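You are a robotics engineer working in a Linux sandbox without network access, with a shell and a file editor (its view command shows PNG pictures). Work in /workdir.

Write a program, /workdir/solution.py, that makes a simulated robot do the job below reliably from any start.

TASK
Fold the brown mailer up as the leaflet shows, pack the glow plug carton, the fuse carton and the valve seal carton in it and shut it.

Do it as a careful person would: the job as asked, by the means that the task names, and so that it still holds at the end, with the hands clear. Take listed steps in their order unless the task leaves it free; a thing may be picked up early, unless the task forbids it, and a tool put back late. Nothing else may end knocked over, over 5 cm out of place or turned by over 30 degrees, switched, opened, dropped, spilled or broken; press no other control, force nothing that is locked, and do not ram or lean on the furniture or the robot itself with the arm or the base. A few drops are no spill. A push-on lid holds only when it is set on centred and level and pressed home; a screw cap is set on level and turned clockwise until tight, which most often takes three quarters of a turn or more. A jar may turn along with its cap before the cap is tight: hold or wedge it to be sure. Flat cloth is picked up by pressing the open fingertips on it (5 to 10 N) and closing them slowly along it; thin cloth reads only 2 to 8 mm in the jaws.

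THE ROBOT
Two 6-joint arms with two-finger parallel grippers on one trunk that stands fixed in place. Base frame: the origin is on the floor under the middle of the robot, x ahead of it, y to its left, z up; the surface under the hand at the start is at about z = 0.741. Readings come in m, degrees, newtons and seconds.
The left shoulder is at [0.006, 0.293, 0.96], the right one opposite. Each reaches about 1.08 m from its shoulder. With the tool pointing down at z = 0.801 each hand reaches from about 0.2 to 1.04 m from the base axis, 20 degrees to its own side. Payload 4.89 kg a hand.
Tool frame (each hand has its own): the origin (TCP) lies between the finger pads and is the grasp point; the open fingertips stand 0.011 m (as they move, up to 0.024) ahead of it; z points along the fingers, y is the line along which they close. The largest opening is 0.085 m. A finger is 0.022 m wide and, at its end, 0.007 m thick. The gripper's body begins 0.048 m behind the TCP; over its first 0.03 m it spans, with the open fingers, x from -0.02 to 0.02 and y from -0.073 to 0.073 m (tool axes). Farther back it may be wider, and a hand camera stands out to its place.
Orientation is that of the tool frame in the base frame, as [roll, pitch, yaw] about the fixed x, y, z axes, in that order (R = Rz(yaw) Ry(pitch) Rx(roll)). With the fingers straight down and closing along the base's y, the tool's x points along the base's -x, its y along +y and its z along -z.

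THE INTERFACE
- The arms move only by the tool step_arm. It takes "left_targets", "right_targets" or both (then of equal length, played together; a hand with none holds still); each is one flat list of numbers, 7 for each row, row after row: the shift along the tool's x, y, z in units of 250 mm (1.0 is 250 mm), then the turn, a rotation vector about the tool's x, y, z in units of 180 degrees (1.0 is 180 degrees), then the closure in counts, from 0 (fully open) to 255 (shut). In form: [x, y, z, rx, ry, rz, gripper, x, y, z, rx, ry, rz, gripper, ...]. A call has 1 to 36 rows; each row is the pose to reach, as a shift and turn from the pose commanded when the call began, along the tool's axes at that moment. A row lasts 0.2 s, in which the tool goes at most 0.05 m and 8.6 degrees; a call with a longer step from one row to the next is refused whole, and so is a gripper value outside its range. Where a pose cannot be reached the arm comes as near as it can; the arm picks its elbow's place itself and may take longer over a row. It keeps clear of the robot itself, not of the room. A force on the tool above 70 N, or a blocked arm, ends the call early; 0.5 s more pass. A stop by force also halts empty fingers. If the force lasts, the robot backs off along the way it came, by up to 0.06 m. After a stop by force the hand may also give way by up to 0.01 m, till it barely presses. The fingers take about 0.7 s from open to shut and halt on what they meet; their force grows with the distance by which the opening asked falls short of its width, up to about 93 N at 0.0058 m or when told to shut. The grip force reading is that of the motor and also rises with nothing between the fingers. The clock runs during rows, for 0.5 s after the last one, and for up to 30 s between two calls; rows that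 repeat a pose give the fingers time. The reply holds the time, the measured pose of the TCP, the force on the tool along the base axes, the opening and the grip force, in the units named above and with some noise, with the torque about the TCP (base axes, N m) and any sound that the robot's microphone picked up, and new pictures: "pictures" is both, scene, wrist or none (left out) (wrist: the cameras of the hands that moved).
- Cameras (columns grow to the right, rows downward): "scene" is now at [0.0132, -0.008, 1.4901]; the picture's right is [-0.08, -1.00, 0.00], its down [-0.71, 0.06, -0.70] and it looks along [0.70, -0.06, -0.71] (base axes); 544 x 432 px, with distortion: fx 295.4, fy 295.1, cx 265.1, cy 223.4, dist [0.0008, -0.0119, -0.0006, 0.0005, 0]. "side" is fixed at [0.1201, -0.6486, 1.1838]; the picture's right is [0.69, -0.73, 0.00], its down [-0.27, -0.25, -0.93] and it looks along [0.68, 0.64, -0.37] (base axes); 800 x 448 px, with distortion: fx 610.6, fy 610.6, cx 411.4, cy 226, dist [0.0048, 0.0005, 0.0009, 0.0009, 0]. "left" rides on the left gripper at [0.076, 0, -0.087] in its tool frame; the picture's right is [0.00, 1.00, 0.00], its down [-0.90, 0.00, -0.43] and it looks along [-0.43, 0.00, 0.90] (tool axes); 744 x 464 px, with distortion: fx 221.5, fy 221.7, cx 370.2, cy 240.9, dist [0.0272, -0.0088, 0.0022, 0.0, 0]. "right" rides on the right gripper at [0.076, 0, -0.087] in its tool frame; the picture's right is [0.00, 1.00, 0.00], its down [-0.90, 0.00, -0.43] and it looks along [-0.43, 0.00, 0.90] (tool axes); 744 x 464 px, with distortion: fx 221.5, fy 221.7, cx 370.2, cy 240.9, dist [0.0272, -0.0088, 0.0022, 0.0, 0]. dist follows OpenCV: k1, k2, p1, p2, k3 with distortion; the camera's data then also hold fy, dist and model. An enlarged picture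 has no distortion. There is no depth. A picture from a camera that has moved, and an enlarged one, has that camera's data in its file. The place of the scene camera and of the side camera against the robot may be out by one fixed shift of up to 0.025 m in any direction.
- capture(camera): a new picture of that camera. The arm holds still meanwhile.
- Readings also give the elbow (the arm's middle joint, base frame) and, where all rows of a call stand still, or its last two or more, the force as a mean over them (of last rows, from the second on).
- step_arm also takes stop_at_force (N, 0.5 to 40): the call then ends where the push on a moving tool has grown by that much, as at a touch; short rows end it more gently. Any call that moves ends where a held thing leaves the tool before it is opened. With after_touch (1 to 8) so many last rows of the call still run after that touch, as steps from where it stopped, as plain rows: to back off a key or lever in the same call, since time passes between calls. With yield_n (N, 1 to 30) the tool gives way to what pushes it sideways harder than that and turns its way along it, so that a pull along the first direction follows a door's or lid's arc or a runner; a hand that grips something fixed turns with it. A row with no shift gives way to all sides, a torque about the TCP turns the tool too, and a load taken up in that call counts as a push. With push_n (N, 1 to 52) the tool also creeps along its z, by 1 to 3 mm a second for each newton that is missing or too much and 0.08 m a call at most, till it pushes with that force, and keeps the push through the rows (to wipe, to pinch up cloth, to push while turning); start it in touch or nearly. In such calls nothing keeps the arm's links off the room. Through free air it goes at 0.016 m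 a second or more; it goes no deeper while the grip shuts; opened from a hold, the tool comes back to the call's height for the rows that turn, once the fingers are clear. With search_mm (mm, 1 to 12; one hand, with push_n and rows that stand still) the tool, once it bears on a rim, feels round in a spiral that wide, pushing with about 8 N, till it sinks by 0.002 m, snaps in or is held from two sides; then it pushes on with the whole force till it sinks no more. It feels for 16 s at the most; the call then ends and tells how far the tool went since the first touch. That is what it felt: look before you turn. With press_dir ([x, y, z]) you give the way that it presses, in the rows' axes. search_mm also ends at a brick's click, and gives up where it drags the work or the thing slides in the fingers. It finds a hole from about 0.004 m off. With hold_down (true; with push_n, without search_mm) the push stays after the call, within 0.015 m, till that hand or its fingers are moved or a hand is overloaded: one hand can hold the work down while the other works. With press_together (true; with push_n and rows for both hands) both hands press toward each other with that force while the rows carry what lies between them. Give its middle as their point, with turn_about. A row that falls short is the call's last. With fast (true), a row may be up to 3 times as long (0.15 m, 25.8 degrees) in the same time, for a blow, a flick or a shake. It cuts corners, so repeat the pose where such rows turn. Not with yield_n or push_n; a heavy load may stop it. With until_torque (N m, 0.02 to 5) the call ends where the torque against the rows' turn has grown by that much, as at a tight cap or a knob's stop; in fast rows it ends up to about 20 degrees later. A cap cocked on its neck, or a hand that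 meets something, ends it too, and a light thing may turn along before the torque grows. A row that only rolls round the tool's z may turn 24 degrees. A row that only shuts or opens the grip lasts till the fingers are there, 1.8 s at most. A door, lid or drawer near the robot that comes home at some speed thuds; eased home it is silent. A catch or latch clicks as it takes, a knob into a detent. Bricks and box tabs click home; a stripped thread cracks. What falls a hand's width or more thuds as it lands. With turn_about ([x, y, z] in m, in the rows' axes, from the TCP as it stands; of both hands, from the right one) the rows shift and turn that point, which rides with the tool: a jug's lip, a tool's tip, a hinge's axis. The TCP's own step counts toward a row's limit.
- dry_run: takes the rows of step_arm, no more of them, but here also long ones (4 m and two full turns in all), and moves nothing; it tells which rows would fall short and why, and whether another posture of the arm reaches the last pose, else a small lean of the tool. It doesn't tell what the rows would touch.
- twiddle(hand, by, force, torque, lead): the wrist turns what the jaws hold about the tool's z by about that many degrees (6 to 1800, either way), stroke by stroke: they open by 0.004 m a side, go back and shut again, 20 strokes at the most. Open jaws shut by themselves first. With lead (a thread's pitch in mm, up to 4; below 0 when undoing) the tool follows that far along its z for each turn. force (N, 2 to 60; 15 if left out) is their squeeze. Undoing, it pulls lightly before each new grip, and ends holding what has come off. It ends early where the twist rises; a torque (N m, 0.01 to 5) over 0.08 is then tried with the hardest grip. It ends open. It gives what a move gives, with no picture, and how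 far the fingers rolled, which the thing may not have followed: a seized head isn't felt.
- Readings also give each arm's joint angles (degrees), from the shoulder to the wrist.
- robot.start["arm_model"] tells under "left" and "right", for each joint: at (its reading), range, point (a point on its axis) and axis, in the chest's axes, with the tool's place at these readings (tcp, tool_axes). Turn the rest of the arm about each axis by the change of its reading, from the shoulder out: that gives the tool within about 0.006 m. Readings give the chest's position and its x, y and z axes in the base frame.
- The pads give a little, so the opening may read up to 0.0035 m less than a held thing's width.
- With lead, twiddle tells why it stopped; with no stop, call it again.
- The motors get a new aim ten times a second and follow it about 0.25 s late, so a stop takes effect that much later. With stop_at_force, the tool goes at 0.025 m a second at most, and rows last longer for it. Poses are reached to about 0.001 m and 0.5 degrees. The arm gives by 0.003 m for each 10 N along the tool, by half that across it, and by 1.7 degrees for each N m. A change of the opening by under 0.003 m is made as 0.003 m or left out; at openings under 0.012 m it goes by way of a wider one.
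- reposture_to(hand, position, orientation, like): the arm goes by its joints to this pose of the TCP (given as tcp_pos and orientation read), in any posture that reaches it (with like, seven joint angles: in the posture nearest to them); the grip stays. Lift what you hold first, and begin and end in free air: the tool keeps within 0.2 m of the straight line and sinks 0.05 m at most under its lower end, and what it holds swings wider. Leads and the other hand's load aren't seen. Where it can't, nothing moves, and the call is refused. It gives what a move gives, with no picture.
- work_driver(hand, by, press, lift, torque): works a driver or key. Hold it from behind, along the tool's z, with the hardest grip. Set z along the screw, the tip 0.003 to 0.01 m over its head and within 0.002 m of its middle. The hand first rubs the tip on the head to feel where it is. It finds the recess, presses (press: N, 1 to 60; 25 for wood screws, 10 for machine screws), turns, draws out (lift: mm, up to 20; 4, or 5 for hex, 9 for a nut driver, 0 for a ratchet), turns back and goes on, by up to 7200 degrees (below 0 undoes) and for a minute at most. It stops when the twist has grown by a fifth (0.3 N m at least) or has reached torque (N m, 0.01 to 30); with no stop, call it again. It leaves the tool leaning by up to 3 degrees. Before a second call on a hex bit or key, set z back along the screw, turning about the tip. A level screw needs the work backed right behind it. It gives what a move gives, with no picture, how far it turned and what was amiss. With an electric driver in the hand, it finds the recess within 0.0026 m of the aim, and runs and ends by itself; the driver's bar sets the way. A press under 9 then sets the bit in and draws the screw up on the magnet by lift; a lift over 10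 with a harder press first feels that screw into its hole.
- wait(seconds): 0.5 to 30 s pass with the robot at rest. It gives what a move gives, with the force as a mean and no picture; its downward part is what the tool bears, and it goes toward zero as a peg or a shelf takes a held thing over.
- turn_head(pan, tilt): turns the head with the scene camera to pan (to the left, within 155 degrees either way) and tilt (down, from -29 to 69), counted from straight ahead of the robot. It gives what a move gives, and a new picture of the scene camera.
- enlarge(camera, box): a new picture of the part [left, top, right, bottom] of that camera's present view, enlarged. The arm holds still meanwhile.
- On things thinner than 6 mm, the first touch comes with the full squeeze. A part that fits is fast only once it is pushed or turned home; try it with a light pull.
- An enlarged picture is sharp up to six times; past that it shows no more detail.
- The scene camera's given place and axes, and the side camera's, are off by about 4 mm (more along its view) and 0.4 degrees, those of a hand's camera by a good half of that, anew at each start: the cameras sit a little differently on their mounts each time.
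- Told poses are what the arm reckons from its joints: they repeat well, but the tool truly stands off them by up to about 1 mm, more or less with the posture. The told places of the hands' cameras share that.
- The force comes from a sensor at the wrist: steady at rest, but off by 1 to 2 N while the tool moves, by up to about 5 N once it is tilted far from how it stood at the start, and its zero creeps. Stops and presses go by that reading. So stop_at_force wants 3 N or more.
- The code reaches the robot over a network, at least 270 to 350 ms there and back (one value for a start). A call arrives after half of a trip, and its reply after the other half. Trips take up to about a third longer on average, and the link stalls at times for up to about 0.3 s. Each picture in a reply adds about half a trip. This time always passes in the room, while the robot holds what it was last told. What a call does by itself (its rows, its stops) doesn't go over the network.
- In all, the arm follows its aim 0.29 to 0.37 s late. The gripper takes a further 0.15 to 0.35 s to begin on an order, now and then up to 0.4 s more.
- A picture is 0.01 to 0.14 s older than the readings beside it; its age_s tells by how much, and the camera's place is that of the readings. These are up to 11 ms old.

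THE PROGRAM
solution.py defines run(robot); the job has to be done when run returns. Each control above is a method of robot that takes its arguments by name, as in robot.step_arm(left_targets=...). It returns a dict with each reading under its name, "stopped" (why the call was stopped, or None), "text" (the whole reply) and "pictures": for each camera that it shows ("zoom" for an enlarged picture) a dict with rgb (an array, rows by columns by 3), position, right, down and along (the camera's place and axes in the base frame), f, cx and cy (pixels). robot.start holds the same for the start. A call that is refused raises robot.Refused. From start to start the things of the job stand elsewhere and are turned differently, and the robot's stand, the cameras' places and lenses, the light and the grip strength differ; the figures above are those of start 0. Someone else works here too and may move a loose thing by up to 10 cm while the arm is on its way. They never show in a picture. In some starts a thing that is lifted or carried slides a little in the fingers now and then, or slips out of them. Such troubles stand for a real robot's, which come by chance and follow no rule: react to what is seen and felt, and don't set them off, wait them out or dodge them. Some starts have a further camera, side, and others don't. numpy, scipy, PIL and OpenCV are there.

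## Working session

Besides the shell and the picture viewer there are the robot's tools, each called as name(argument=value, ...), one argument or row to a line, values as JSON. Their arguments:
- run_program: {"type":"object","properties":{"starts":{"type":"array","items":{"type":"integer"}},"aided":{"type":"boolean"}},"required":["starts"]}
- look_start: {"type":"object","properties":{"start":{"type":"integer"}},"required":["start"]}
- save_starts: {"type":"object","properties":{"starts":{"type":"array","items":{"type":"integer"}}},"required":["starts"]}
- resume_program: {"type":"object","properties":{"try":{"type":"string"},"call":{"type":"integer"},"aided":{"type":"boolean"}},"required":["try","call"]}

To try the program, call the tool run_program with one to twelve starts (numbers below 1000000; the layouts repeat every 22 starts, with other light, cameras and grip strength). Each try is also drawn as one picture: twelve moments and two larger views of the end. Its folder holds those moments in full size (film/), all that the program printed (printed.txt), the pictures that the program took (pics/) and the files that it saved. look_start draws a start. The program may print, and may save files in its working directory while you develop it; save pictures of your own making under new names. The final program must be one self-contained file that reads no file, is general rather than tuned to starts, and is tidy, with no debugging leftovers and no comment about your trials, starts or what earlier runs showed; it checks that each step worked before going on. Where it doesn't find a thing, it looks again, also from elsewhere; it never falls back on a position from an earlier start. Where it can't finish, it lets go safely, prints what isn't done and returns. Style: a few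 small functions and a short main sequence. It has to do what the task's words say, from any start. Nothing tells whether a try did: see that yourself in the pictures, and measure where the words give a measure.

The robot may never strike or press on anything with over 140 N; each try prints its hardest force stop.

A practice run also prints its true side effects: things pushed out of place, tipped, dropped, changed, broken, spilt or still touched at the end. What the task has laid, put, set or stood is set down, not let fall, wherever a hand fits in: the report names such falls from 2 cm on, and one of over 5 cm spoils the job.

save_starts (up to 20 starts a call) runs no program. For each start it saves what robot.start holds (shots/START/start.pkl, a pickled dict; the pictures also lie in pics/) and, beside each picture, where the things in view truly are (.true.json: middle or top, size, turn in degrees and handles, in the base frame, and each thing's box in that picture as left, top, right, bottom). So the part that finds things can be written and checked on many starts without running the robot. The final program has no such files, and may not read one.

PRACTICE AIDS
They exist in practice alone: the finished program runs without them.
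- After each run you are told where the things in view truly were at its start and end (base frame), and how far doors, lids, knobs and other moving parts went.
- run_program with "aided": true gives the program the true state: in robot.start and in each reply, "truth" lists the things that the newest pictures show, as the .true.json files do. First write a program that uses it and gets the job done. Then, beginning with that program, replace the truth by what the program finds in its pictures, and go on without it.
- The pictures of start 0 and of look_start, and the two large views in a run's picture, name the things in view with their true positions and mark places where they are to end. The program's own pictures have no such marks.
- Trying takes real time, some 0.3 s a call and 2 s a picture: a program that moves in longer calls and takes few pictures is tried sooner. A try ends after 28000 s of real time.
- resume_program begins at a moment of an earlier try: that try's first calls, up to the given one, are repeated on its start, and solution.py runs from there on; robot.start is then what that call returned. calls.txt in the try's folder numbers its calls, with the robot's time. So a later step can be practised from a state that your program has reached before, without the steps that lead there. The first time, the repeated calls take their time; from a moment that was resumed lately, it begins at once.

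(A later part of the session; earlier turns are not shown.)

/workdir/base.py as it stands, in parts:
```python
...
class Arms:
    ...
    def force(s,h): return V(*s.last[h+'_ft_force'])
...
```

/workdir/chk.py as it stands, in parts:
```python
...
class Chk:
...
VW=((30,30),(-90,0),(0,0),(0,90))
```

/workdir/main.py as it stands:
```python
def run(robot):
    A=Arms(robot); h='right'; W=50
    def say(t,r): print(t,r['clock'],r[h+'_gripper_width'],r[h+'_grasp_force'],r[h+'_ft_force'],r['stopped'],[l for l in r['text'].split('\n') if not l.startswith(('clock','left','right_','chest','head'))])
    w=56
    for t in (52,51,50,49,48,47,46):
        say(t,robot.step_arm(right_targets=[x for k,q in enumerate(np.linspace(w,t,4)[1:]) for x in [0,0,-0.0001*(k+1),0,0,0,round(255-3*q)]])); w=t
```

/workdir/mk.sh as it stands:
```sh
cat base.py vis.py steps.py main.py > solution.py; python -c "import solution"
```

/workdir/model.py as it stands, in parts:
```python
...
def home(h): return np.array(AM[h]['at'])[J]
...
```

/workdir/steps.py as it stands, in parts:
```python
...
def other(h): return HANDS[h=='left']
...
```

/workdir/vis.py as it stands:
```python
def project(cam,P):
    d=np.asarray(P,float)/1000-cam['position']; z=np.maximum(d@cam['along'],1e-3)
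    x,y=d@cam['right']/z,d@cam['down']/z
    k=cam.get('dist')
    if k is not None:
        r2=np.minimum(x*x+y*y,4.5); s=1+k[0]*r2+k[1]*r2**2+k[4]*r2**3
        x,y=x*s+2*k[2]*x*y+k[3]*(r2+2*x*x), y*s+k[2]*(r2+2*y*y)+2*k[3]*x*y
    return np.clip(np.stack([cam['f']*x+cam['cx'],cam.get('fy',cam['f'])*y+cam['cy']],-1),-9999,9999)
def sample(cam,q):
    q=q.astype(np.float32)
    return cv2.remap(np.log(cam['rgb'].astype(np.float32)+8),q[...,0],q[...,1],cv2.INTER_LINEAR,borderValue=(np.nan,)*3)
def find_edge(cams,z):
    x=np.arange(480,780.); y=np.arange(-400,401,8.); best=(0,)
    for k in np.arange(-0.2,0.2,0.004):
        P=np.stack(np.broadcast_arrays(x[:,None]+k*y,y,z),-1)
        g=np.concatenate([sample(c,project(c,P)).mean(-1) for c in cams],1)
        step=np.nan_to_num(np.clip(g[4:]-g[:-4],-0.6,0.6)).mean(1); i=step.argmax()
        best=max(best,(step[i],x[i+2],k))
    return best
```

View /workdir/tmp/a.png

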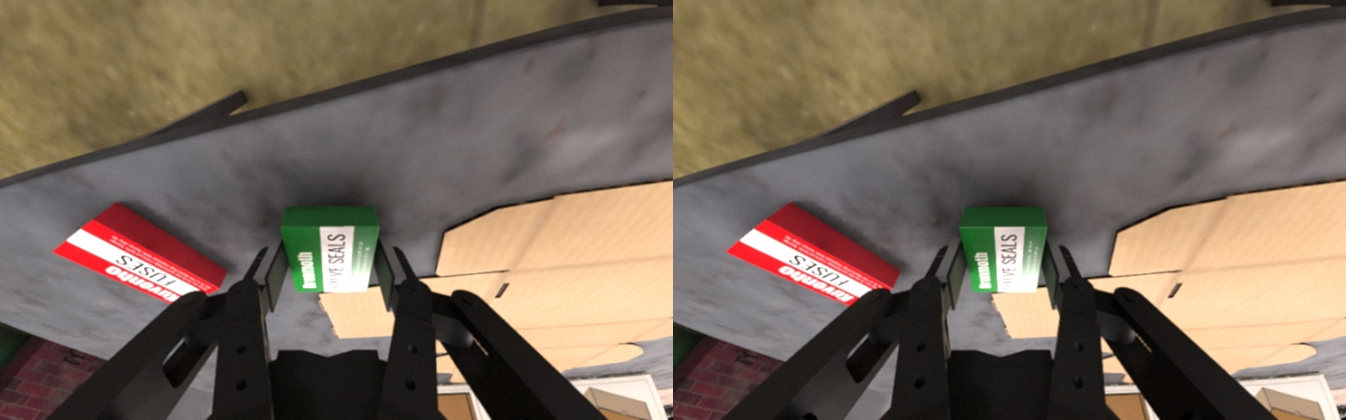

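```bash
mkdir -p /workdir/src /workdir/old && cd /workdir && cp base.py vis.py steps.py main.py mk.sh old/ && cat > src/1core.py <<'E'
"""Fold the brown mailer, pack the three cartons in it and shut it.

Lengths are in millimetres, angles in degrees and forces in newtons. A thing's own axes are
u (to the right), v (away from the robot, toward the mailer's lid) and z (up from the table).
"""
import re
from itertools import permutations

import cv2
import numpy as np
from scipy.spatial.distance import cdist
from scipy.spatial.transform import Rotation

HANDS = ("left", "right")
SIDE = {"left": -1, "right": 1}
OTHER = {"left": "right", "right": "left"}
UP = (0, 0, 1)
ARM_BASE = {"left": (60, 420), "right": (60, -420)}
WRIST_REACH = 880


class Unfinished(Exception):
    """A part of the job could not be done."""


# ---------------------------------------------------------------- geometry

def vec(*values):
    return np.array(values, float)


def sin(angle):
    return np.sin(np.radians(angle))


def cos(angle):
    return np.cos(np.radians(angle))


def wrap(angle, period=360):
    return (angle + period / 2) % period - period / 2


def turn(axis, angle):
    return cv2.Rodrigues(np.radians(angle) * vec(*axis))[0]


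def aim(lean=0, toward=-90, camera=-90, side=1):
    """Attitude of a tool whose wrist leans toward one azimuth, its camera at another; side=-1 mirrors it."""
    if side < 0:
        toward, camera = 180 - toward, 180 - camera
    return turn((-sin(toward), cos(toward), 0), lean) @ turn(UP, camera) @ np.diag([1.0, -1, -1])


def tip_reach(opening):
    """How far the fingertips stand ahead of the TCP."""
    return np.sqrt(56.7 ** 2 - (opening / 2 - 6.4) ** 2) - 32.3


def tip_radius(attitude, direction=UP):
    """How far a fingertip's corner stands out from its middle in a direction."""
    return np.abs(vec(*direction) @ attitude) @ (11, 6.5, 0)


def spare_reach(hand, pose):
    wrist = pose[0] - 242 * pose[1][:, 2]
    return WRIST_REACH - np.linalg.norm(wrist[:2] - ARM_BASE[hand])


def subdivide(pose, way, step):
    """Poses along a way, each within one row of the one before."""
    path = []
    for goal in way:
        shift, spin = goal[0] - pose[0], Rotation.from_matrix(pose[1].T @ goal[1]).as_rotvec(degrees=True)
        count = int(np.ceil(max(1, np.linalg.norm(shift) / step, np.linalg.norm(spin) / 8.01)))
        for k in np.arange(1, count + 1) / count:
            path.append((pose[0] + k * shift, pose[1] @ turn(spin, k), pose[2] + k * (goal[2] - pose[2])))
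        pose = goal
    return path


# ---------------------------------------------------------------- arms

class Arms:
    """Moves the hands through poses (TCP, attitude, opening) given in the base frame."""

    def __init__(self, robot):
        self.robot, self.reading, self.clicks = robot, robot.start, 0
        self.goal = {hand: (*self.measured(hand), np.clip(self.opening(hand), 0, 85)) for hand in HANDS}
        self.unloaded = dict.fromkeys(HANDS, 0)

    def measured(self, hand):
        attitude = Rotation.from_euler("xyz", self.reading[hand + "_orientation"], degrees=True)
        return 1000 * vec(*self.reading[hand + "_tcp_pos"]), attitude.as_matrix()

    def opening(self, hand):
        return 1000 * self.reading[hand + "_gripper_width"]

    def squeeze(self, hand):
        return self.reading[hand + "_grasp_force"]

    def tare(self, hand):
        self.unloaded[hand] = self.reading[hand + "_ft_force"][2]

    def load(self, hand):
        return self.reading[hand + "_ft_force"][2] - self.unloaded[hand]

    def sync(self, hand):
        self.goal[hand] = (*self.measured(hand), self.goal[hand][2])

    def send(self, batch, **options):
        for hand, path in batch.items():
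            origin, axes, _ = self.goal[hand]
            rows = [(*(place - origin) @ axes / 250, *Rotation.from_matrix(axes.T @ attitude).as_rotvec() / np.pi,
                     round(255 - 3 * opening)) for place, attitude, opening in path]
            options[hand + "_targets"] = np.ravel(rows).tolist()
        self.reading = self.robot.step_arm(**options)
        self.clicks += self.reading["text"].count("click")
        row = re.search(r"row (\d+)", self.reading["stopped"] or "")
        done = int(row.group(1)) if row else len(path)
        self.goal.update({hand: path[done - 1] for hand, path in batch.items()})
        return done

    def move(self, ways, step=45, **options):
        """Play the hands' ways together; tells whether a touch (stop_at_force) ended them."""
        paths = {hand: subdivide(self.goal[hand], way, step) for hand, way in ways.items()}
        while any(paths.values()):
            paths = {hand: subdivide(self.goal[hand], path, 48) for hand, path in paths.items() if path}
            count = min(36, max(map(len, paths.values())))
            done = self.send({hand: (path + path[-1:] * count)[:count] for hand, path in paths.items()}, **options)
            paths = {hand: path[done:] for hand, path in paths.items()}
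            stopped = self.reading["stopped"]
            for hand in HANDS:
                if stopped:
                    paths[hand] = [self.goal[hand]] + paths.get(hand, [])
                if stopped or f"{hand} hand out of reach" in self.reading["text"]:
                    self.sync(hand)
            if stopped and "left the tool" not in stopped:
                if "stop_at_force" in options:
                    return True
                raise Unfinished("a hand met something in its way")
        return False

    def jaws(self, hand, opening):
        self.move({hand: [(*self.goal[hand][:2], opening)]})

    def bear(self, force, *hands):
        """Sink or rise until the hands press down with this force."""
        for _ in range(4):
            excess = {hand: self.load(hand) - force for hand in hands}
            ways = {hand: [(self.goal[hand][0] + (0, 0, np.clip(0.3 * extra, -4, 6)), *self.goal[hand][1:])]
                    for hand, extra in excess.items() if abs(extra) > 1 + 0.15 * force}
            self.move(ways, step=2)


class Frame:
    """A thing's place on the table. Its poses are (fingertips, attitude, opening) in its own axes."""

    def __init__(self, arms, origin, yaw, scale=1):
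        self.arms, self.origin, self.yaw, self.scale = arms, vec(*origin), yaw, scale

    def at(self, points):
        return self.origin + self.scale * np.asarray(points) @ turn(UP, -self.yaw)

    def local(self, points):
        return (points - self.origin) @ turn(UP, self.yaw) / self.scale

    def pose(self, tip, attitude, opening=0):
        attitude = turn(UP, self.yaw) @ attitude
        return self.at(tip) - attitude[:, 2] * tip_reach(opening), attitude, opening

    def tip(self, hand):
        place, attitude, opening = self.arms.goal[hand]
        return self.local(place + attitude[:, 2] * tip_reach(opening)), turn(UP, -self.yaw) @ attitude, opening

    def move(self, ways, **options):
        return self.arms.move({hand: [self.pose(*pose) for pose in way] for hand, way in ways.items()}, **options)

    def go(self, hand, *way, **options):
        return self.move({hand: way}, **options)

    def sweep(self, hand, path, start, end, rows, **options):
        """Follow the poses that a function gives from one value to another."""
        self.go(hand, *map(path, np.linspace(start, end, rows + 1)[1:]), **options)

    def shift(self, hand, by, **options):
        return self.go(hand, offset(self.tip(hand), *by), **options)


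def offset(pose, *by):
    return (pose[0] + vec(*by), *pose[1:])


# ---------------------------------------------------------------- the blank

def strip(u0, u1, v0, v1):
    return [(u0, v0), (u1, v0), (u1, v1), (u0, v1)]


def die_cut():
    """The panels as name: (parent, a point on the crease, the crease's axis, convex outline)."""
    panels = {
        "floor": (None, (0, 0), (0, 0), strip(-98.3, 98.3, -56.5, 56.5)),
        "front wall": ("floor", (0, -56.5), (-1, 0), strip(-95, 95, -125.2, -56.5)),
        "back wall": ("floor", (0, 56.5), (1, 0), strip(-95, 95, 56.5, 125.2)),
        "lid": ("back wall", (0, 125.2), (1, 0), strip(-88, 88, 125.2, 235.2)),
        "tuck flap": ("lid", (0, 235.2), (1, 0), [(-83, 235.2), (83, 235.2), (83, 280), (77, 291), (63, 297),
                                                  (-63, 297), (-77, 291), (-83, 280)]),
    }
    ear = vec((94.9, 60), (149, 60), (149, 108.5), (124, 123), (94.9, 124.5))
    wing = [(87.2, 127), (112, 136), (135, 152), (149, 172), (149, 206), (87.2, 226)]
    for hand, side in SIDE.items():
        for name, parent, outline in (("front ear", "front wall", ear * (1, -1)), ("back ear", "back wall", ear),
                                      ("outer wall", "floor", strip(98.3, 167.3, -58.5, 58.5)),
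                                      ("wall top", hand + " outer wall", strip(167.3, 174, -54, 54)),
                                      ("inner wall", hand + " wall top", strip(174, 242, -52, 52)),
                                      ("lid wing", "lid", wing)):
            panels[f"{hand} {name}"] = (parent, (side * outline[0][0], 0), (0, -side), vec(*outline) * (side, 1))
    return panels


PANELS = die_cut()
CARD = 3


def placed(name, folds):
    """Rotation and shift that take a panel from the flat blank to where these folds put it."""
    parent, point, axis, _ = PANELS[name]
    if parent is None:
        return np.eye(3), np.zeros(3)
    rotation, shift = placed(parent, folds)
    point, fold = vec(*point, CARD / 2), turn((*axis, 0), folds.get(name, 0))
    return rotation @ fold, shift + rotation @ (point - fold @ point)


def on_panel(name, points, folds):
    rotation, shift = placed(name, folds)
    return np.asarray(points) @ rotation.T + shift


def behind(name, spot, folds, attitude, gap=0):
    """Pose of shut fingertips against a spot on a panel's outer face."""
    normal = placed(name, folds)[0][:, 2]
    return on_panel(name, (*spot, -gap - tip_radius(attitude, normal)), folds), attitude


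E
cat > tmp/c3.py <<'E'
import sys; sys.path.insert(0,'/workdir')
from chk import Chk,VW
exec(open('src/1core.py').read())
C=Chk(-62,xs=(0.56,0.67))
def rock(far,near,swing=0):
    att=turn(UP,swing)@turn((cos(-135),sin(-135),0),np.degrees(np.arcsin((near-far)/86.5)))@aim(50,-135,-135)
    return vec(-72,-36,CARD+tip_radius(att)+far)-43.25*att[:,1],att,80
for a in ((11,-13),(2,-12),(-6,4),(-6,2,35),(-7,-7,45)):
    p,R,w=rock(*a); print(p-43.25*R[:,1]); C.at('left',p,R,w,{})
C.at('left',p,R,w,dict(bw=137,l=8))
C=Chk(-12,xs=(0.56,0.67)); ang=dict(fw=64,bw=64,rfe=82,rbe=82)
C.at('left',(-38,8,6),aim(15,0,0,-1),30,dict(fw=70,bw=74))
for R in (aim(55,-50,-70),aim(50,-42,-70),aim(52,-48,-70),aim(52,-48,-80)):
    C.at('right',(175,-76,0),R,0,ang); C.at('right',(152,-38,-38),R,0,ang)
    for t in (0,45,88): C.at('right',behind('right outer wall',(152,-38),{'right outer wall':t},R)[0],R,0,{**ang,'row':t})
E
python3 tmp/c3.py
```

```text
[-13.2 -94.8  -0.1]
 l [-43. -65.  12.]  fw:-1.5,pad-
[-11.6 -96.4   0.4]
 l [-42. -66.   7.]  base:2.5,pad+ fw:-1.5,pad- table:5.5,pad+
[-11.2 -96.8  16.1]
 l [-42. -66.  11.]  base:-1.4,pad+ fw:4.4,pad- table:-2.6,pad+
[ 12.8 -51.   14. ]
 l [-30. -43.  10.]  base:-1.5,pad+ fw:2.3,pad- table:-2.7,pad+
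[ 14.5 -36.    4.4]
 l [-29. -36.   4.]  base:-1.5,pad+ fw:3.3,pad+ table:-4.0,pad+
 l [-29. -36.   4.]  base:-1.5,pad+ fw:3.3,pad+ l:-1.4,block tf:-1.1,block table:-4.0,pad+
 l [-38.   8.   6.]  base:0.2,pad+ l:6.4,link+ table:3.2,pad+
 r [175. -76.   0.]  j4[ 244. -433.  822.  258. -307.  822.] 
 r [152. -38. -38.]  row:0.7,link+ rwt:0.7,link+ riw:-1.4,link-
 r [152. -38. -10.]  row:-1.5,pad+ rwt:-1.5,pad- riw:-1.1,sup-
 r [146. -38.  30.]  row:-1.5,sup+ rwt:-1.1,sup+ riw:-0.9,pad+
 r [108. -38.  55.]  rfe:-1.2,sup+ row:-1.4,sup+ rwt:1.1,sup+ riw:5.0,sup+
 r [175. -76.   0.]  j4[ 260. -441.  856.  277. -315.  856.] 
 r [152. -38. -38.]  row:0.5,link+ rwt:-0.5,link+ riw:-1.5,link-
 r [152. -38. -10.]  row:-1.5,sup+ rwt:-1.1,pad- riw:-1.0,sup-
 r [145. -38.  30.]  row:-1.3,sup+ rwt:-1.4,sup+ riw:-1.5,pad+
 r [108. -38.  55.]  rfe:-1.5,sup+ row:-1.2,sup+ rwt:0.4,sup+ riw:4.7,sup+
 r [175. -76.   0.]  j4[ 251. -433.  839.  264. -307.  839.] 
 r [152. -38. -38.]  row:-0.5,link+ rwt:1.2,link+ riw:-1.4,link-
 r [152. -38. -10.]  row:-1.5,pad+ rwt:-1.5,pad- riw:-1.1,sup-
 r [146. -38.  30.]  row:-1.4,sup+ rwt:-1.3,sup+ riw:-1.3,pad+
 r [109. -38.  55.]  rfe:-1.2,pad+ row:-1.4,sup+ rwt:0.8,sup+ riw:4.7,sup+
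 r [175. -76.   0.]  j4[ 251. -433.  839.  265. -307.  839.] 
 r [152. -38. -38.]  row:-0.2,link+ rwt:0.4,link+ riw:-1.2,link-
 r [152. -38. -10.]  row:-1.5,pad- rwt:-1.2,sup- riw:-0.7,sup-
 r [145. -38.  31.]  row:-1.5,sup+ rwt:-1.3,pad+ riw:-1.4,pad+
 r [108. -38.  55.]  rfe:-1.4,sup+ row:-1.2,sup+ rwt:-0.2,sup+ riw:3.8,sup+
```

```bash
cd /workdir && cat > src/3steps.py <<'E'
# ---------------------------------------------------------------- holding and moving the mailer

def until(done, step, what, tries=3):
    """Repeat a step until its result is there."""
    for _ in range(tries):
        if done():
            return
        step()
    if not done():
        raise Unfinished(what)


def park(box, *hands):
    """Lift the hands clear, to where their cameras see the mailer."""
    view, ways = Frame(box.arms, (min(box.origin[0], 780), *box.origin[1:]), -90), {}
    for hand in hands:
        pose = view.tip(hand)
        rest = ((SIDE[hand] * 270, -50, 220), aim(15), pose[2])
        ways[hand] = [offset(pose, 0, 0, max(0, 170 - pose[0][2])), rest, rest, rest]
    view.move(ways)
    for hand in hands:
        box.arms.sync(hand)


def press(frame, force, poses):
    """Bring the fingertips down on spots, given as poses, and bear on them."""
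    poses = {hand: offset(pose, 0, 0, tip_radius(pose[1])) for hand, pose in poses.items()}
    frame.move({hand: [offset(pose, 0, 0, 150 - pose[0][2])] + [offset(pose, 0, 0, 12)] * 2
                for hand, pose in poses.items()})
    for hand in poses:
        frame.arms.tare(hand)
    frame.move({hand: [offset(pose, 0, 0, -0.25 * force)] for hand, pose in poses.items()}, step=4)
    frame.arms.bear(force, *poses)


def release(box, *hands):
    box.move({hand: [offset(box.tip(hand), 0, 0, 30)] for hand in hands}, step=10)
    park(box, *hands)


def grip_wall(box, hand):
    """Take hold of a finished side wall."""
    side, attitude = SIDE[hand], aim(8)
    box.go(hand, ((side * 190, -50, 150), attitude, 30), ((side * 95, -50, 130), attitude, 30),
           ((side * 95, -32, 90), attitude, 30))
    box.go(hand, ((side * 95, -25, 37), attitude, 30), step=15)
    box.go(hand, ((side * 95, -25, 34), attitude, 4), step=0.6)
    if not 6 < box.arms.opening(hand) < 14:
        raise Unfinished(f"the {hand} wall is not in the jaws")


def drop_wall(box, hand):
    box.arms.jaws(hand, 30)
    box.shift(hand, (0, -7, 55), step=20)
    box.shift(hand, (SIDE[hand] * 40, -40, 30))
    park(box, hand)


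def slide(box, hand, origin, yaw):
    """Move the mailer over the table with the hand that holds it."""
    pose = box.tip(hand)
    box.origin, box.yaw = origin, yaw
    box.go(hand, pose, step=10)


def slide_pressed(box, hand, by):
    box.arms.bear(9, hand)
    slide(box, hand, box.at((0, by, 0)), box.yaw)


# ---------------------------------------------------------------- bringing the blank to the table's edge

OVERHANG = 63
PRESS_SPOTS = vec((0, -91, CARD), (0, 180, CARD), (0, 265, CARD), *[
    (side * u, v, CARD) for side in (-1, 1) for u, v in ((133, 0), (208, 0), (120, 88), (120, -88), (115, 180))])


def route(box, table):
    """Places of the blank on its way; it nears the edge only as it comes square to it."""
    start, swing, places = table.local(box.origin), wrap(table.yaw - box.yaw), []
    for left in np.linspace(1, 0, 31):
        depth = max(OVERHANG + left * (start[1] - OVERHANG), min(start[1], 180, OVERHANG + 1.2 * left * abs(swing)))
        places.append(Frame(box.arms, table.at((left * start[0], depth, 0)), table.yaw - left * swing, box.scale))
    return places


def stroke(box, table):
    """Fingertip tracks, in the table's axes, that take the blank farthest along its route."""
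    tracks = np.stack([table.local(place.at(PRESS_SPOTS)) for place in route(box, table)], axis=1)

    def room(hand, track):
        spare = [spare_reach(hand, table.pose(tip, aim(25, -65, side=SIDE[hand]))) for tip in track]
        return np.minimum(spare, track[:, 1] - 15)

    rooms, options = {hand: [room(hand, track) for track in tracks] for hand in HANDS}, []
    for a, b in permutations(range(len(tracks)), 2):
        margin = np.min([rooms["left"][a], rooms["right"][b], tracks[b, :, 0] - tracks[a, :, 0] - 190], axis=0)
        count = np.argmax(np.append(margin, -1) < 0)
        options.append((count, margin[:count].min(initial=100), a, b))
    count, _, a, b = max(options)
    if count < 2:
        raise Unfinished("the blank lies where the hands cannot move it")
    return {"left": tracks[a, :count], "right": tracks[b, :count]}


def drag_blank(box, table):
    tracks = stroke(box, table)
    press(table, 9, {hand: (track[0], aim(25, -65, side=SIDE[hand])) for hand, track in tracks.items()})
    table.move({hand: [offset(table.tip(hand), *tip - track[0]) for tip in track[1:]]
                for hand, track in tracks.items()})
    reached = route(box, table)[len(tracks["left"]) - 1]
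    box.origin, box.yaw = reached.origin, reached.yaw
    release(box, *HANDS)
    box.look()


def lay_at_edge(box, table):
    """Lay the blank square to the table's edge with its front wall overhanging."""
    def done():
        u, v, _ = table.local(box.origin)
        return abs(u) < 30 and abs(v - OVERHANG) < 4 and abs(wrap(box.yaw - table.yaw)) < 1.5
    until(done, lambda: drag_blank(box, table), "the blank is not at the table's edge", tries=8)


# ---------------------------------------------------------------- front and back walls, ears, side flaps

def rocker(far, near, swing=0):
    """Left hand with one fingertip over the floor and one over the front wall, each at its height."""
    tilt = turn((cos(-135), sin(-135), 0), np.degrees(np.arcsin((near - far) / 86.5)))
    attitude = turn(UP, swing) @ tilt @ aim(50, -135, -135)
    return vec(-72, -35, CARD + tip_radius(attitude) + far) - 43.25 * attitude[:, 1], attitude, 80


def under_lid(angle, v=262, *attitude):
    return behind("back wall", (60, v), {"back wall": angle}, aim(*attitude or (58, -22)))


def get_under_lid(box):
    """See-saw the blank on the table's edge, put a finger under its far end and pin the floor."""
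    start = under_lid(max(12.5, box.folds["back wall"] - 12))
    box.move({"left": [rocker(120, 110), rocker(30, 10), rocker(30, 10)],
              "right": [offset(start, 130, 0, 110), offset(start, 130, 0, 8)]})
    box.arms.tare("left")
    if box.folds["back wall"] < 22:
        box.go("left", rocker(11, -13), step=3)
        box.go("right", start, step=20)
        box.go("left", rocker(2, -12), step=2)
    else:
        box.go("right", start, step=20)
    box.go("left", rocker(-5, 3), *[rocker(-5, 3, swing) for swing in (8, 16, 24, 32, 40)], rocker(-7, -7, 45), step=4)
    box.arms.bear(30, "left")


def fold_back_wall(box, table):
    if box.folds["back wall"] < 8:
        lay_at_edge(box, table)
    get_under_lid(box)
    keys = vec((95, 262, 58, -22, -90), (108, 240, 40, -10, -60), (120, 200, 22, 10, -30),
               (126, 150, 15, 20, -15), (130, 110, 15, 20, -15)).T

    def over(angle):
        return under_lid(angle, *[np.interp(angle, keys[0], key) for key in keys[1:]])

    box.sweep("right", over, max(14, box.folds["back wall"] - 12), 105, 22)
    box.sweep("right", over, 105, 148, 22)
    box.go("right", under_lid(133, 125, 15, 20, -15), under_lid(115, 150, 30, 0, -50),
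           under_lid(95, 170, 55, 0), under_lid(62, 175, 60, 15), step=15)
    box.shift("right", (130, 0, 0))
    box.shift("left", (0, 0, 25), step=10)
    box.shift("left", (0, -30, 30))
    park(box, *HANDS)
    box.look("back wall")


def fold_front_wall(box):
    attitude = aim(48, -135, -135)

    def under(angle):
        return behind("front wall", (-50, -108), {"front wall": angle}, attitude)

    box.go("left", ((-50, -147, 110), attitude), ((-50, -147, 20), attitude))
    press(box, 32, {"right": ((45, 26, CARD), aim(6), 60)})
    box.go("left", ((-50, -147, -32), attitude), ((-50, -108, -32), attitude), step=12)
    box.sweep("left", under, -25, 148, 32)
    box.sweep("left", under, 148, 55, 9)
    box.shift("left", (-20, -20, 30))
    park(box, "left")
    release(box, "right")
    box.look("front wall")


def fold_ear(box, hand, end):
    side, name, angles = SIDE[hand], f"{hand} {end} ear", range(0, 151, 30)
    v, leans, towards = {"back": (80, (50, 50, 48, 45, 35, 25), (25, 5, -10, -18, -30, -50)),
                         "front": (-80, (50, 48, 45, 40, 25, 14), (-25, -10, 0, 10, 25, 60))}[end]

    def against(angle, gap=0):
        attitude = aim(np.interp(angle, angles, leans), np.interp(angle, angles, towards), side=side)
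        return behind(name, (side * 137, v), {"front wall": 75, "back wall": 75, name: angle}, attitude, gap)

    start = against(0, 22)
    box.go(hand, offset(start, side * 45, 0, 130), offset(start, side * 45, 0, 10))
    box.go(hand, start, step=20)
    box.sweep(hand, against, -6, 158, 26, step=8)
    box.sweep(hand, against, 158, 60, 8)
    box.shift(hand, (side * 45, 0, 80))


def fold_ears(box, hand):
    def open_ends():
        return [end for end in ("back", "front") if box.folds[f"{hand} {end} ear"] < 68]

    def step():
        for end in open_ends():
            fold_ear(box, hand, end)
        park(box, hand)
        box.look(f"{hand} back ear", f"{hand} front ear")
    until(lambda: not open_ends(), step, f"the {hand} ears are not folded in")


def crease_side(box, hand):
    """Lift a side flap by the corner that overhangs the table, so that it stays off the table."""
    side, name = SIDE[hand], hand + " outer wall"
    attitude = aim(50, -42, -70, side)

    def under(angle):
        return behind(name, (side * 152, -40), {name: angle}, attitude)

    start = ((side * 150, -40, -46), attitude)
    box.go(hand, offset(start, side * 30, -38, 140), offset(start, side * 30, -38, 8))
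    box.go(hand, start, step=12)
    box.sweep(hand, under, -28, 90, 25)
    box.sweep(hand, under, 90, 30, 8)
    box.shift(hand, (side * 35, -42, 20))
    park(box, hand)
    box.look(name)


def prepare_side(box, table, hand):
    """Fold one side's ears in and raise its flap, while the other hand bears on the floor."""
    holder, side = OTHER[hand], SIDE[hand]

    def depth():
        return table.local(box.at((side * 150, 0, 0)))[1]

    def pull():
        slide_pressed(box, holder, 11 - depth())
        box.arms.bear(28, holder)
        box.look()

    press(box, 28, {holder: ((-side * 38, 8, CARD), aim(15, 0, 0, -side), 30)})
    until(lambda: 2 < depth() < 18, pull, f"the {hand} flap does not overhang the table", tries=4)
    fold_ears(box, hand)
    until(lambda: box.folds[hand + " outer wall"] > 33, lambda: crease_side(box, hand), f"the {hand} flap lies flat")


def prepare_sides(box, table):
    prepare_side(box, table, "left")
    release(box, "right")
    box.look()
    prepare_side(box, table, "right")
    slide_pressed(box, "left", 90)
    release(box, "left")
    box.look()


# ---------------------------------------------------------------- side walls

def draw_walls_up(box, hand):
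    """Bear on one side's ears and pinch them together, which stands the front and back walls up."""
    side = SIDE[hand]

    def on_ears(share):
        return (side * (101 - 7 * share), 0, 67 - 13 * share), aim(0, 0, 0, side), 85 - 64 * share

    box.go(hand, offset(on_ears(0), 0, 0, 100), offset(on_ears(0), 0, 0, 18))
    box.go(hand, on_ears(0), step=4)
    box.sweep(hand, on_ears, 0, 0.7, 6)


def roll_side(box, hand):
    """Stand a side flap up, bend it over the ears and swing its end down inside."""
    side, attitude = SIDE[hand], aim(28)

    def outside(angle):
        return (side * (143.3 + 143.7 * cos(angle)), 15, 143.7 * sin(angle) - 16.5), attitude, 62

    def over(angle):
        return ((side * (135.8 - 54 * sin(angle) + 1.5 * cos(angle)), 15, 75.5 + 54 * cos(angle) + 1.5 * sin(angle)),
                attitude, 62)

    def inside(angle):
        radius = np.interp(angle, (0, 60, 85), (42, 58, 53))
        inner, outer = 91.6 - radius * cos(angle) - 1.5 * sin(angle), np.interp(angle, (15, 40), (112, 101))
        return (side * (inner + outer) / 2, 15, 75.5 - radius * sin(angle) + 1.5 * cos(angle)), attitude, outer - inner

    rest = box.folds[hand + " outer wall"] - 5
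    box.go(hand, offset(outside(rest), side * 15, 0, 110), offset(outside(rest), side * 15, 0, -5))
    box.sweep(hand, outside, rest, 88, 14)
    box.sweep(hand, over, 0, 90, 18)
    box.sweep(hand, inside, 0, 85, 17)


def latch_side(box, hand):
    """Pinch the double wall flat and press its tabs into their slots."""
    arms = box.arms
    clicks = arms.clicks

    def astride(height, opening):
        return (SIDE[hand] * 95, 15, height), aim(28), opening

    box.go(hand, astride(24, 9), *[astride(25, 0)] * 5)
    arms.tare(hand)
    box.go(hand, astride(18, 8), step=2)
    for height in range(12, -6, -3):
        box.go(hand, astride(height, 8), step=2)
        if arms.load(hand) > (20 if arms.clicks >= clicks + 2 else 50):
            break
    box.go(hand, astride(15, 8), astride(17, 24), astride(30, 24), step=5)
    box.go(hand, astride(90, 24), step=15)
    park(box, hand)


def is_latched(box, hand):
    return box.folds[hand + " outer wall"] > 84 and box.folds[hand + " wall top"] + box.folds[hand + " inner wall"] > 165


def close_side(box, hand):
    def step():
        roll_side(box, hand)
        latch_side(box, hand)
        box.look(hand + " inner wall")
    until(lambda: is_latched(box, hand), step, f"the {hand} wall is not locked", tries=1)


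def close_sides(box):
    draw_walls_up(box, "left")
    box.look("front wall", "back wall")
    close_side(box, "right")
    release(box, "left")
    box.look()
    grip_wall(box, "right")
    box.look()
    close_side(box, "left")
    drop_wall(box, "right")
    box.look()


# ---------------------------------------------------------------- cartons

def astride(carton, height, opening):
    return (0, 0, height), aim(15), min(opening, 85)


def draw_nearer(carton, hand):
    """Slide a carton toward the arm with a fingertip."""
    outward = carton.origin[:2] - ARM_BASE[hand]
    line = Frame(carton.arms, carton.origin, np.degrees(np.arctan2(outward[1], outward[0])) - 90)
    press(line, 5, {hand: ((0, 0, carton.size[2]), aim(40))})
    line.shift(hand, (0, spare_reach(hand, carton.pose(*astride(carton, 0, 85))) - 35, 0), step=10)
    line.shift(hand, (0, 0, 20), step=10)
    line.go(hand, ((0, -160, 170), aim(15), 85))


def take(carton, hand):
    """Close in on a carton by feel, since a quick or hard grip dents it. Tells whether it is held."""
    arms, planned = carton.arms, carton.origin
    carton.go(hand, astride(carton, 150, 85), astride(carton, 60, 85), astride(carton, 60, 85))
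    if not carton.look(hand) or np.linalg.norm(carton.origin - planned) > 15:
        return False
    carton.go(hand, astride(carton, carton.size[2] + 10, carton.size[0] + 20))
    if carton.go(hand, astride(carton, 7, carton.size[0] + 20), step=4, stop_at_force=5):
        return False
    carton.go(hand, astride(carton, 6, carton.size[0] + 6), step=0.15)
    for opening in carton.size[0] + np.arange(4, -9, -2):
        if arms.squeeze(hand) > 5:
            break
        arms.jaws(hand, opening)
    return holds(arms, hand)


def holds(arms, hand):
    return arms.squeeze(hand) > 2.5


def set_down(frame, hand, pose, over):
    """Carry the held carton by way of some poses, lower it till it touches and let go."""
    frame.shift(hand, (0, 0, 28), step=10)
    for waypoint in (*over, offset(pose, 0, 0, 22)):
        if holds(frame.arms, hand):
            frame.go(hand, (*waypoint, frame.arms.goal[hand][2]), step=30)
    if holds(frame.arms, hand):
        frame.shift(hand, (0, 0, -24), step=2.5, stop_at_force=4)
        frame.arms.jaws(hand, frame.arms.opening(hand) + 7)
        frame.shift(hand, -85 * pose[1][:, 2], step=20)


def handle(carton, box, deliver):
    """One go at getting hold of a carton and delivering it; ends with a look at the result."""
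    hand = "left" if carton.origin[1] > box.origin[1] else "right"
    if spare_reach(hand, carton.pose(*astride(carton, 0, 85))) < 0:
        draw_nearer(carton, hand)
    elif take(carton, hand):
        deliver(hand)
    park(box, hand)
    box.look()


def clear_way(box, table):
    """Set aside the cartons that lie where the blank has to go."""
    def gaps(points):
        return cdist(points, np.vstack([place.at(OUTLINE) for place in route(box, table)])).min(axis=1)

    def in_way():
        return [carton for carton in box.cartons.values() if gaps(carton.footprint()).min() < 18]

    def aside(carton, hand):
        spots = table.spots()
        others = [other.origin for other in box.cartons.values() if other is not carton]
        room = np.min([gaps(spots) - carton.size[1] / 2 - 45, cdist(spots, others).min(axis=1) - 115], axis=0)
        spot = spots[np.argmax(10 * np.minimum(room, 0) - np.linalg.norm(spots - carton.origin, axis=1))]
        set_down(table, hand, (table.local(spot) + (0, 0, 6), aim(15)), over=[])

    def step():
        carton = in_way()[0]
        handle(carton, box, lambda hand: aside(carton, hand))
    until(lambda: not in_way(), step, "a carton lies in the blank's way", tries=8)


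def put_in(carton, box, hand):
    """The two short cartons lie side by side on the floor and the long one across them."""
    place = CARTONS[carton.name][1]
    if place:
        pose = ((place * (61 - carton.size[0] / 2), 2, CARD + 9), turn((0, 1, 0), -8 * place) @ aim(15))
    else:
        layer = max(other.size[2] for other in box.cartons.values() if other is not carton)
        pose = ((0, -14, CARD + layer + 6), aim(15, 0, 0, SIDE[hand]))
    beside = vec(SIDE[hand] * 230, -20, 34), pose[1]
    above = offset(pose, *pose[1][:, 2] * (pose[0][2] - 100))
    set_down(box, hand, pose, over=[beside, offset(beside, 0, 0, 66), above])


def pack(box):
    for carton in box.cartons.values():
        until(lambda: box.contains(carton), lambda: handle(carton, box, lambda hand: put_in(carton, box, hand)),
              f"the {carton.name} carton is not packed", tries=7)


# ---------------------------------------------------------------- lid

def fold_tuck_flap(box):
    """Pinch the flap with the left hand and bend it forward."""
    def pinch(lid, flap, opening=1, out=0):
        folds = {"back wall": 90, "lid": lid, "tuck flap": flap}
        return on_panel("tuck flap", (-48, 257 + out, CARD / 2), folds), aim(lid + flap, -90, 180), opening

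    rest = box.folds["lid"], box.folds["tuck flap"]
    box.go("left", ((-200, 0, 265), aim(0, 0, 180), 50), pinch(*rest, 50, 60))
    box.go("left", pinch(*rest, 50), step=15)
    box.go("left", pinch(*rest))
    box.sweep("left", lambda k: pinch(*np.array(rest) * (1 - k) + vec(-32, 112) * k), 0, 1, 15)
    box.sweep("left", lambda k: pinch(-32 + 40 * k, 112 - 54 * k), 0, 1, 9)
    box.go("left", pinch(8, 58, 40))
    box.go("left", pinch(5, 58, 40, 70), step=15)
    park(box, "left")
    box.look("tuck flap")


def fold_wing(box, hand):
    """Sweep a wing inward with one finger while the other backs the lid."""
    side, attitude = SIDE[hand], aim(55, 0, 0, SIDE[hand])

    def around(angle, gap=0):
        off = 1.5 + 6.3 * sin(angle) + 3.25 * abs(cos(angle)) + gap
        v = 59.75 - 38 * sin(angle) + off * cos(angle)
        opening = np.interp(angle, (90, 130), (62, 58 - v))
        return (side * (87.2 + 38 * cos(angle) + off * sin(angle)), v + opening / 2, 108), attitude, opening

    start = around(0, 22)
    box.go(hand, offset(start, side * 70, 0, 110), offset(start, side * 70, 0, 30))
    box.go(hand, start, step=20)
    box.sweep(hand, around, 0, 165, 27, step=8)
    box.go(hand, ((side * 53, 33, 108), attitude, 60), ((side * 125, 33, 118), attitude, 60), step=10)
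    box.shift(hand, (side * 40, 0, 40))
    park(box, hand)
    box.look(hand + " lid wing")


def fold_lid_flaps(box, table):
    grip_wall(box, "right")
    slide(box, "right", table.at((table.origin[1] - 170, 100, 0)), -90)
    box.look()
    until(lambda: box.folds["tuck flap"] > 45, lambda: fold_tuck_flap(box), "the tuck flap is not folded")
    until(lambda: box.folds["left lid wing"] > 75, lambda: fold_wing(box, "left"), "the left wing is not folded")
    drop_wall(box, "right")
    box.look()
    grip_wall(box, "left")
    box.look()
    until(lambda: box.folds["right lid wing"] > 75, lambda: fold_wing(box, "right"), "the right wing is not folded")
    drop_wall(box, "left")
    box.look()


def straddle(lid, flap, on_flap, on_lid):
    """Left hand with one fingertip on the flap and one on the lid, so far from the crease between them."""
    folds = {"back wall": 90, "lid": lid, "tuck flap": flap}
    near, far = on_panel("tuck flap", (5, 235.2 + on_flap, 0), folds), on_panel("lid", (5, 235.2 - on_lid, 0), folds)
    span = far - near
    return (near + far) / 2, aim(np.degrees(np.arctan2(span[2], span[1])), -90, 180), np.linalg.norm(span)


def shut_lid(box):
    """Keep the flap bent in while the lid comes down, then press the lid home."""
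    lid = max(0, box.folds["lid"] - 2)

    def above(height):
        return on_panel("lid", (5, 240 + height, 8), {"back wall": 90, "lid": lid}), aim(lid, -90, 180), 70

    box.go("left", ((-200, 0, 260), aim(0, 0, 180), 70), above(60))
    box.go("left", above(0), step=8)
    lid = min(lid, 30)
    box.go("left", straddle(lid, 100, 40, 16), straddle(lid, 112, 40, 22), step=4)
    box.sweep("left", lambda angle: straddle(angle, 112 + angle / 10, 40, 22 + angle / 6), lid, 60, 20)
    box.go("left", straddle(66, 100, 30, 30), straddle(70, 70, 30, 30), straddle(80, 35, 28, 30),
           straddle(90, 0, 25, 30), straddle(94, 0, 25, 30), step=4)
    release(box, "left")
    box.look("lid")


def shut(box):
    rim = ((92, 20, 72), aim(42, 0))
    box.go("right", offset(rim, 70, 0, 50))
    press(box, 22, {"right": rim}, clear=25)
    box.look()
    until(lambda: box.folds["lid"] > 85 and box.folds["tuck flap"] > 80, lambda: shut_lid(box), "the lid is not shut")
    release(box, "right")
    box.look()


E
python3 - <<'E'
s=open('/workdir/src/3steps.py').read()
s=s.replace("def press(frame, force, poses):","def press(frame, force, poses, clear=140):").replace("offset(pose, 0, 0, 150 - pose[0][2])","offset(pose, 0, 0, clear)")
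open('/workdir/src/3steps.py','w').write(s)
E
cat > src/4main.py <<'E'
# ---------------------------------------------------------------- the job

def feel_table(box):
    """Take the table's height from a touch on the blank."""
    hand = "left" if box.origin[1] > 0 else "right"
    spot = Frame(box.arms, box.origin, -90)
    spot.go(hand, ((0, 0, 150), aim(15)), ((0, 0, 22), aim(15)), ((0, 0, 22), aim(15)))
    box.arms.tare(hand)
    if not spot.shift(hand, (0, 0, -40), step=2.5, stop_at_force=5):
        raise Unfinished("the table is not where it was seen")
    box.arms.bear(8, hand)
    place, attitude = box.arms.measured(hand)
    box.origin[2] = place[2] + attitude[2, 2] * tip_reach(0) - tip_radius(attitude) - CARD
    release(box, hand)


def raise_walls(box, table):
    until(lambda: box.folds["back wall"] > 64, lambda: fold_back_wall(box, table), "the back wall is not raised")
    until(lambda: box.folds["front wall"] > 63, lambda: fold_front_wall(box), "the front wall is not raised")


def run(robot):
    arms = Arms(robot)
    try:
        box, table = survey(arms)
        clear_way(box, table)
        raise_walls(box, table)
        prepare_sides(box, table)
        close_sides(box)
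        pack(box)
        fold_lid_flaps(box, table)
        shut(box)
    except Unfinished as trouble:
        print("Not done:", trouble)
E
```

```text
(no output)
```

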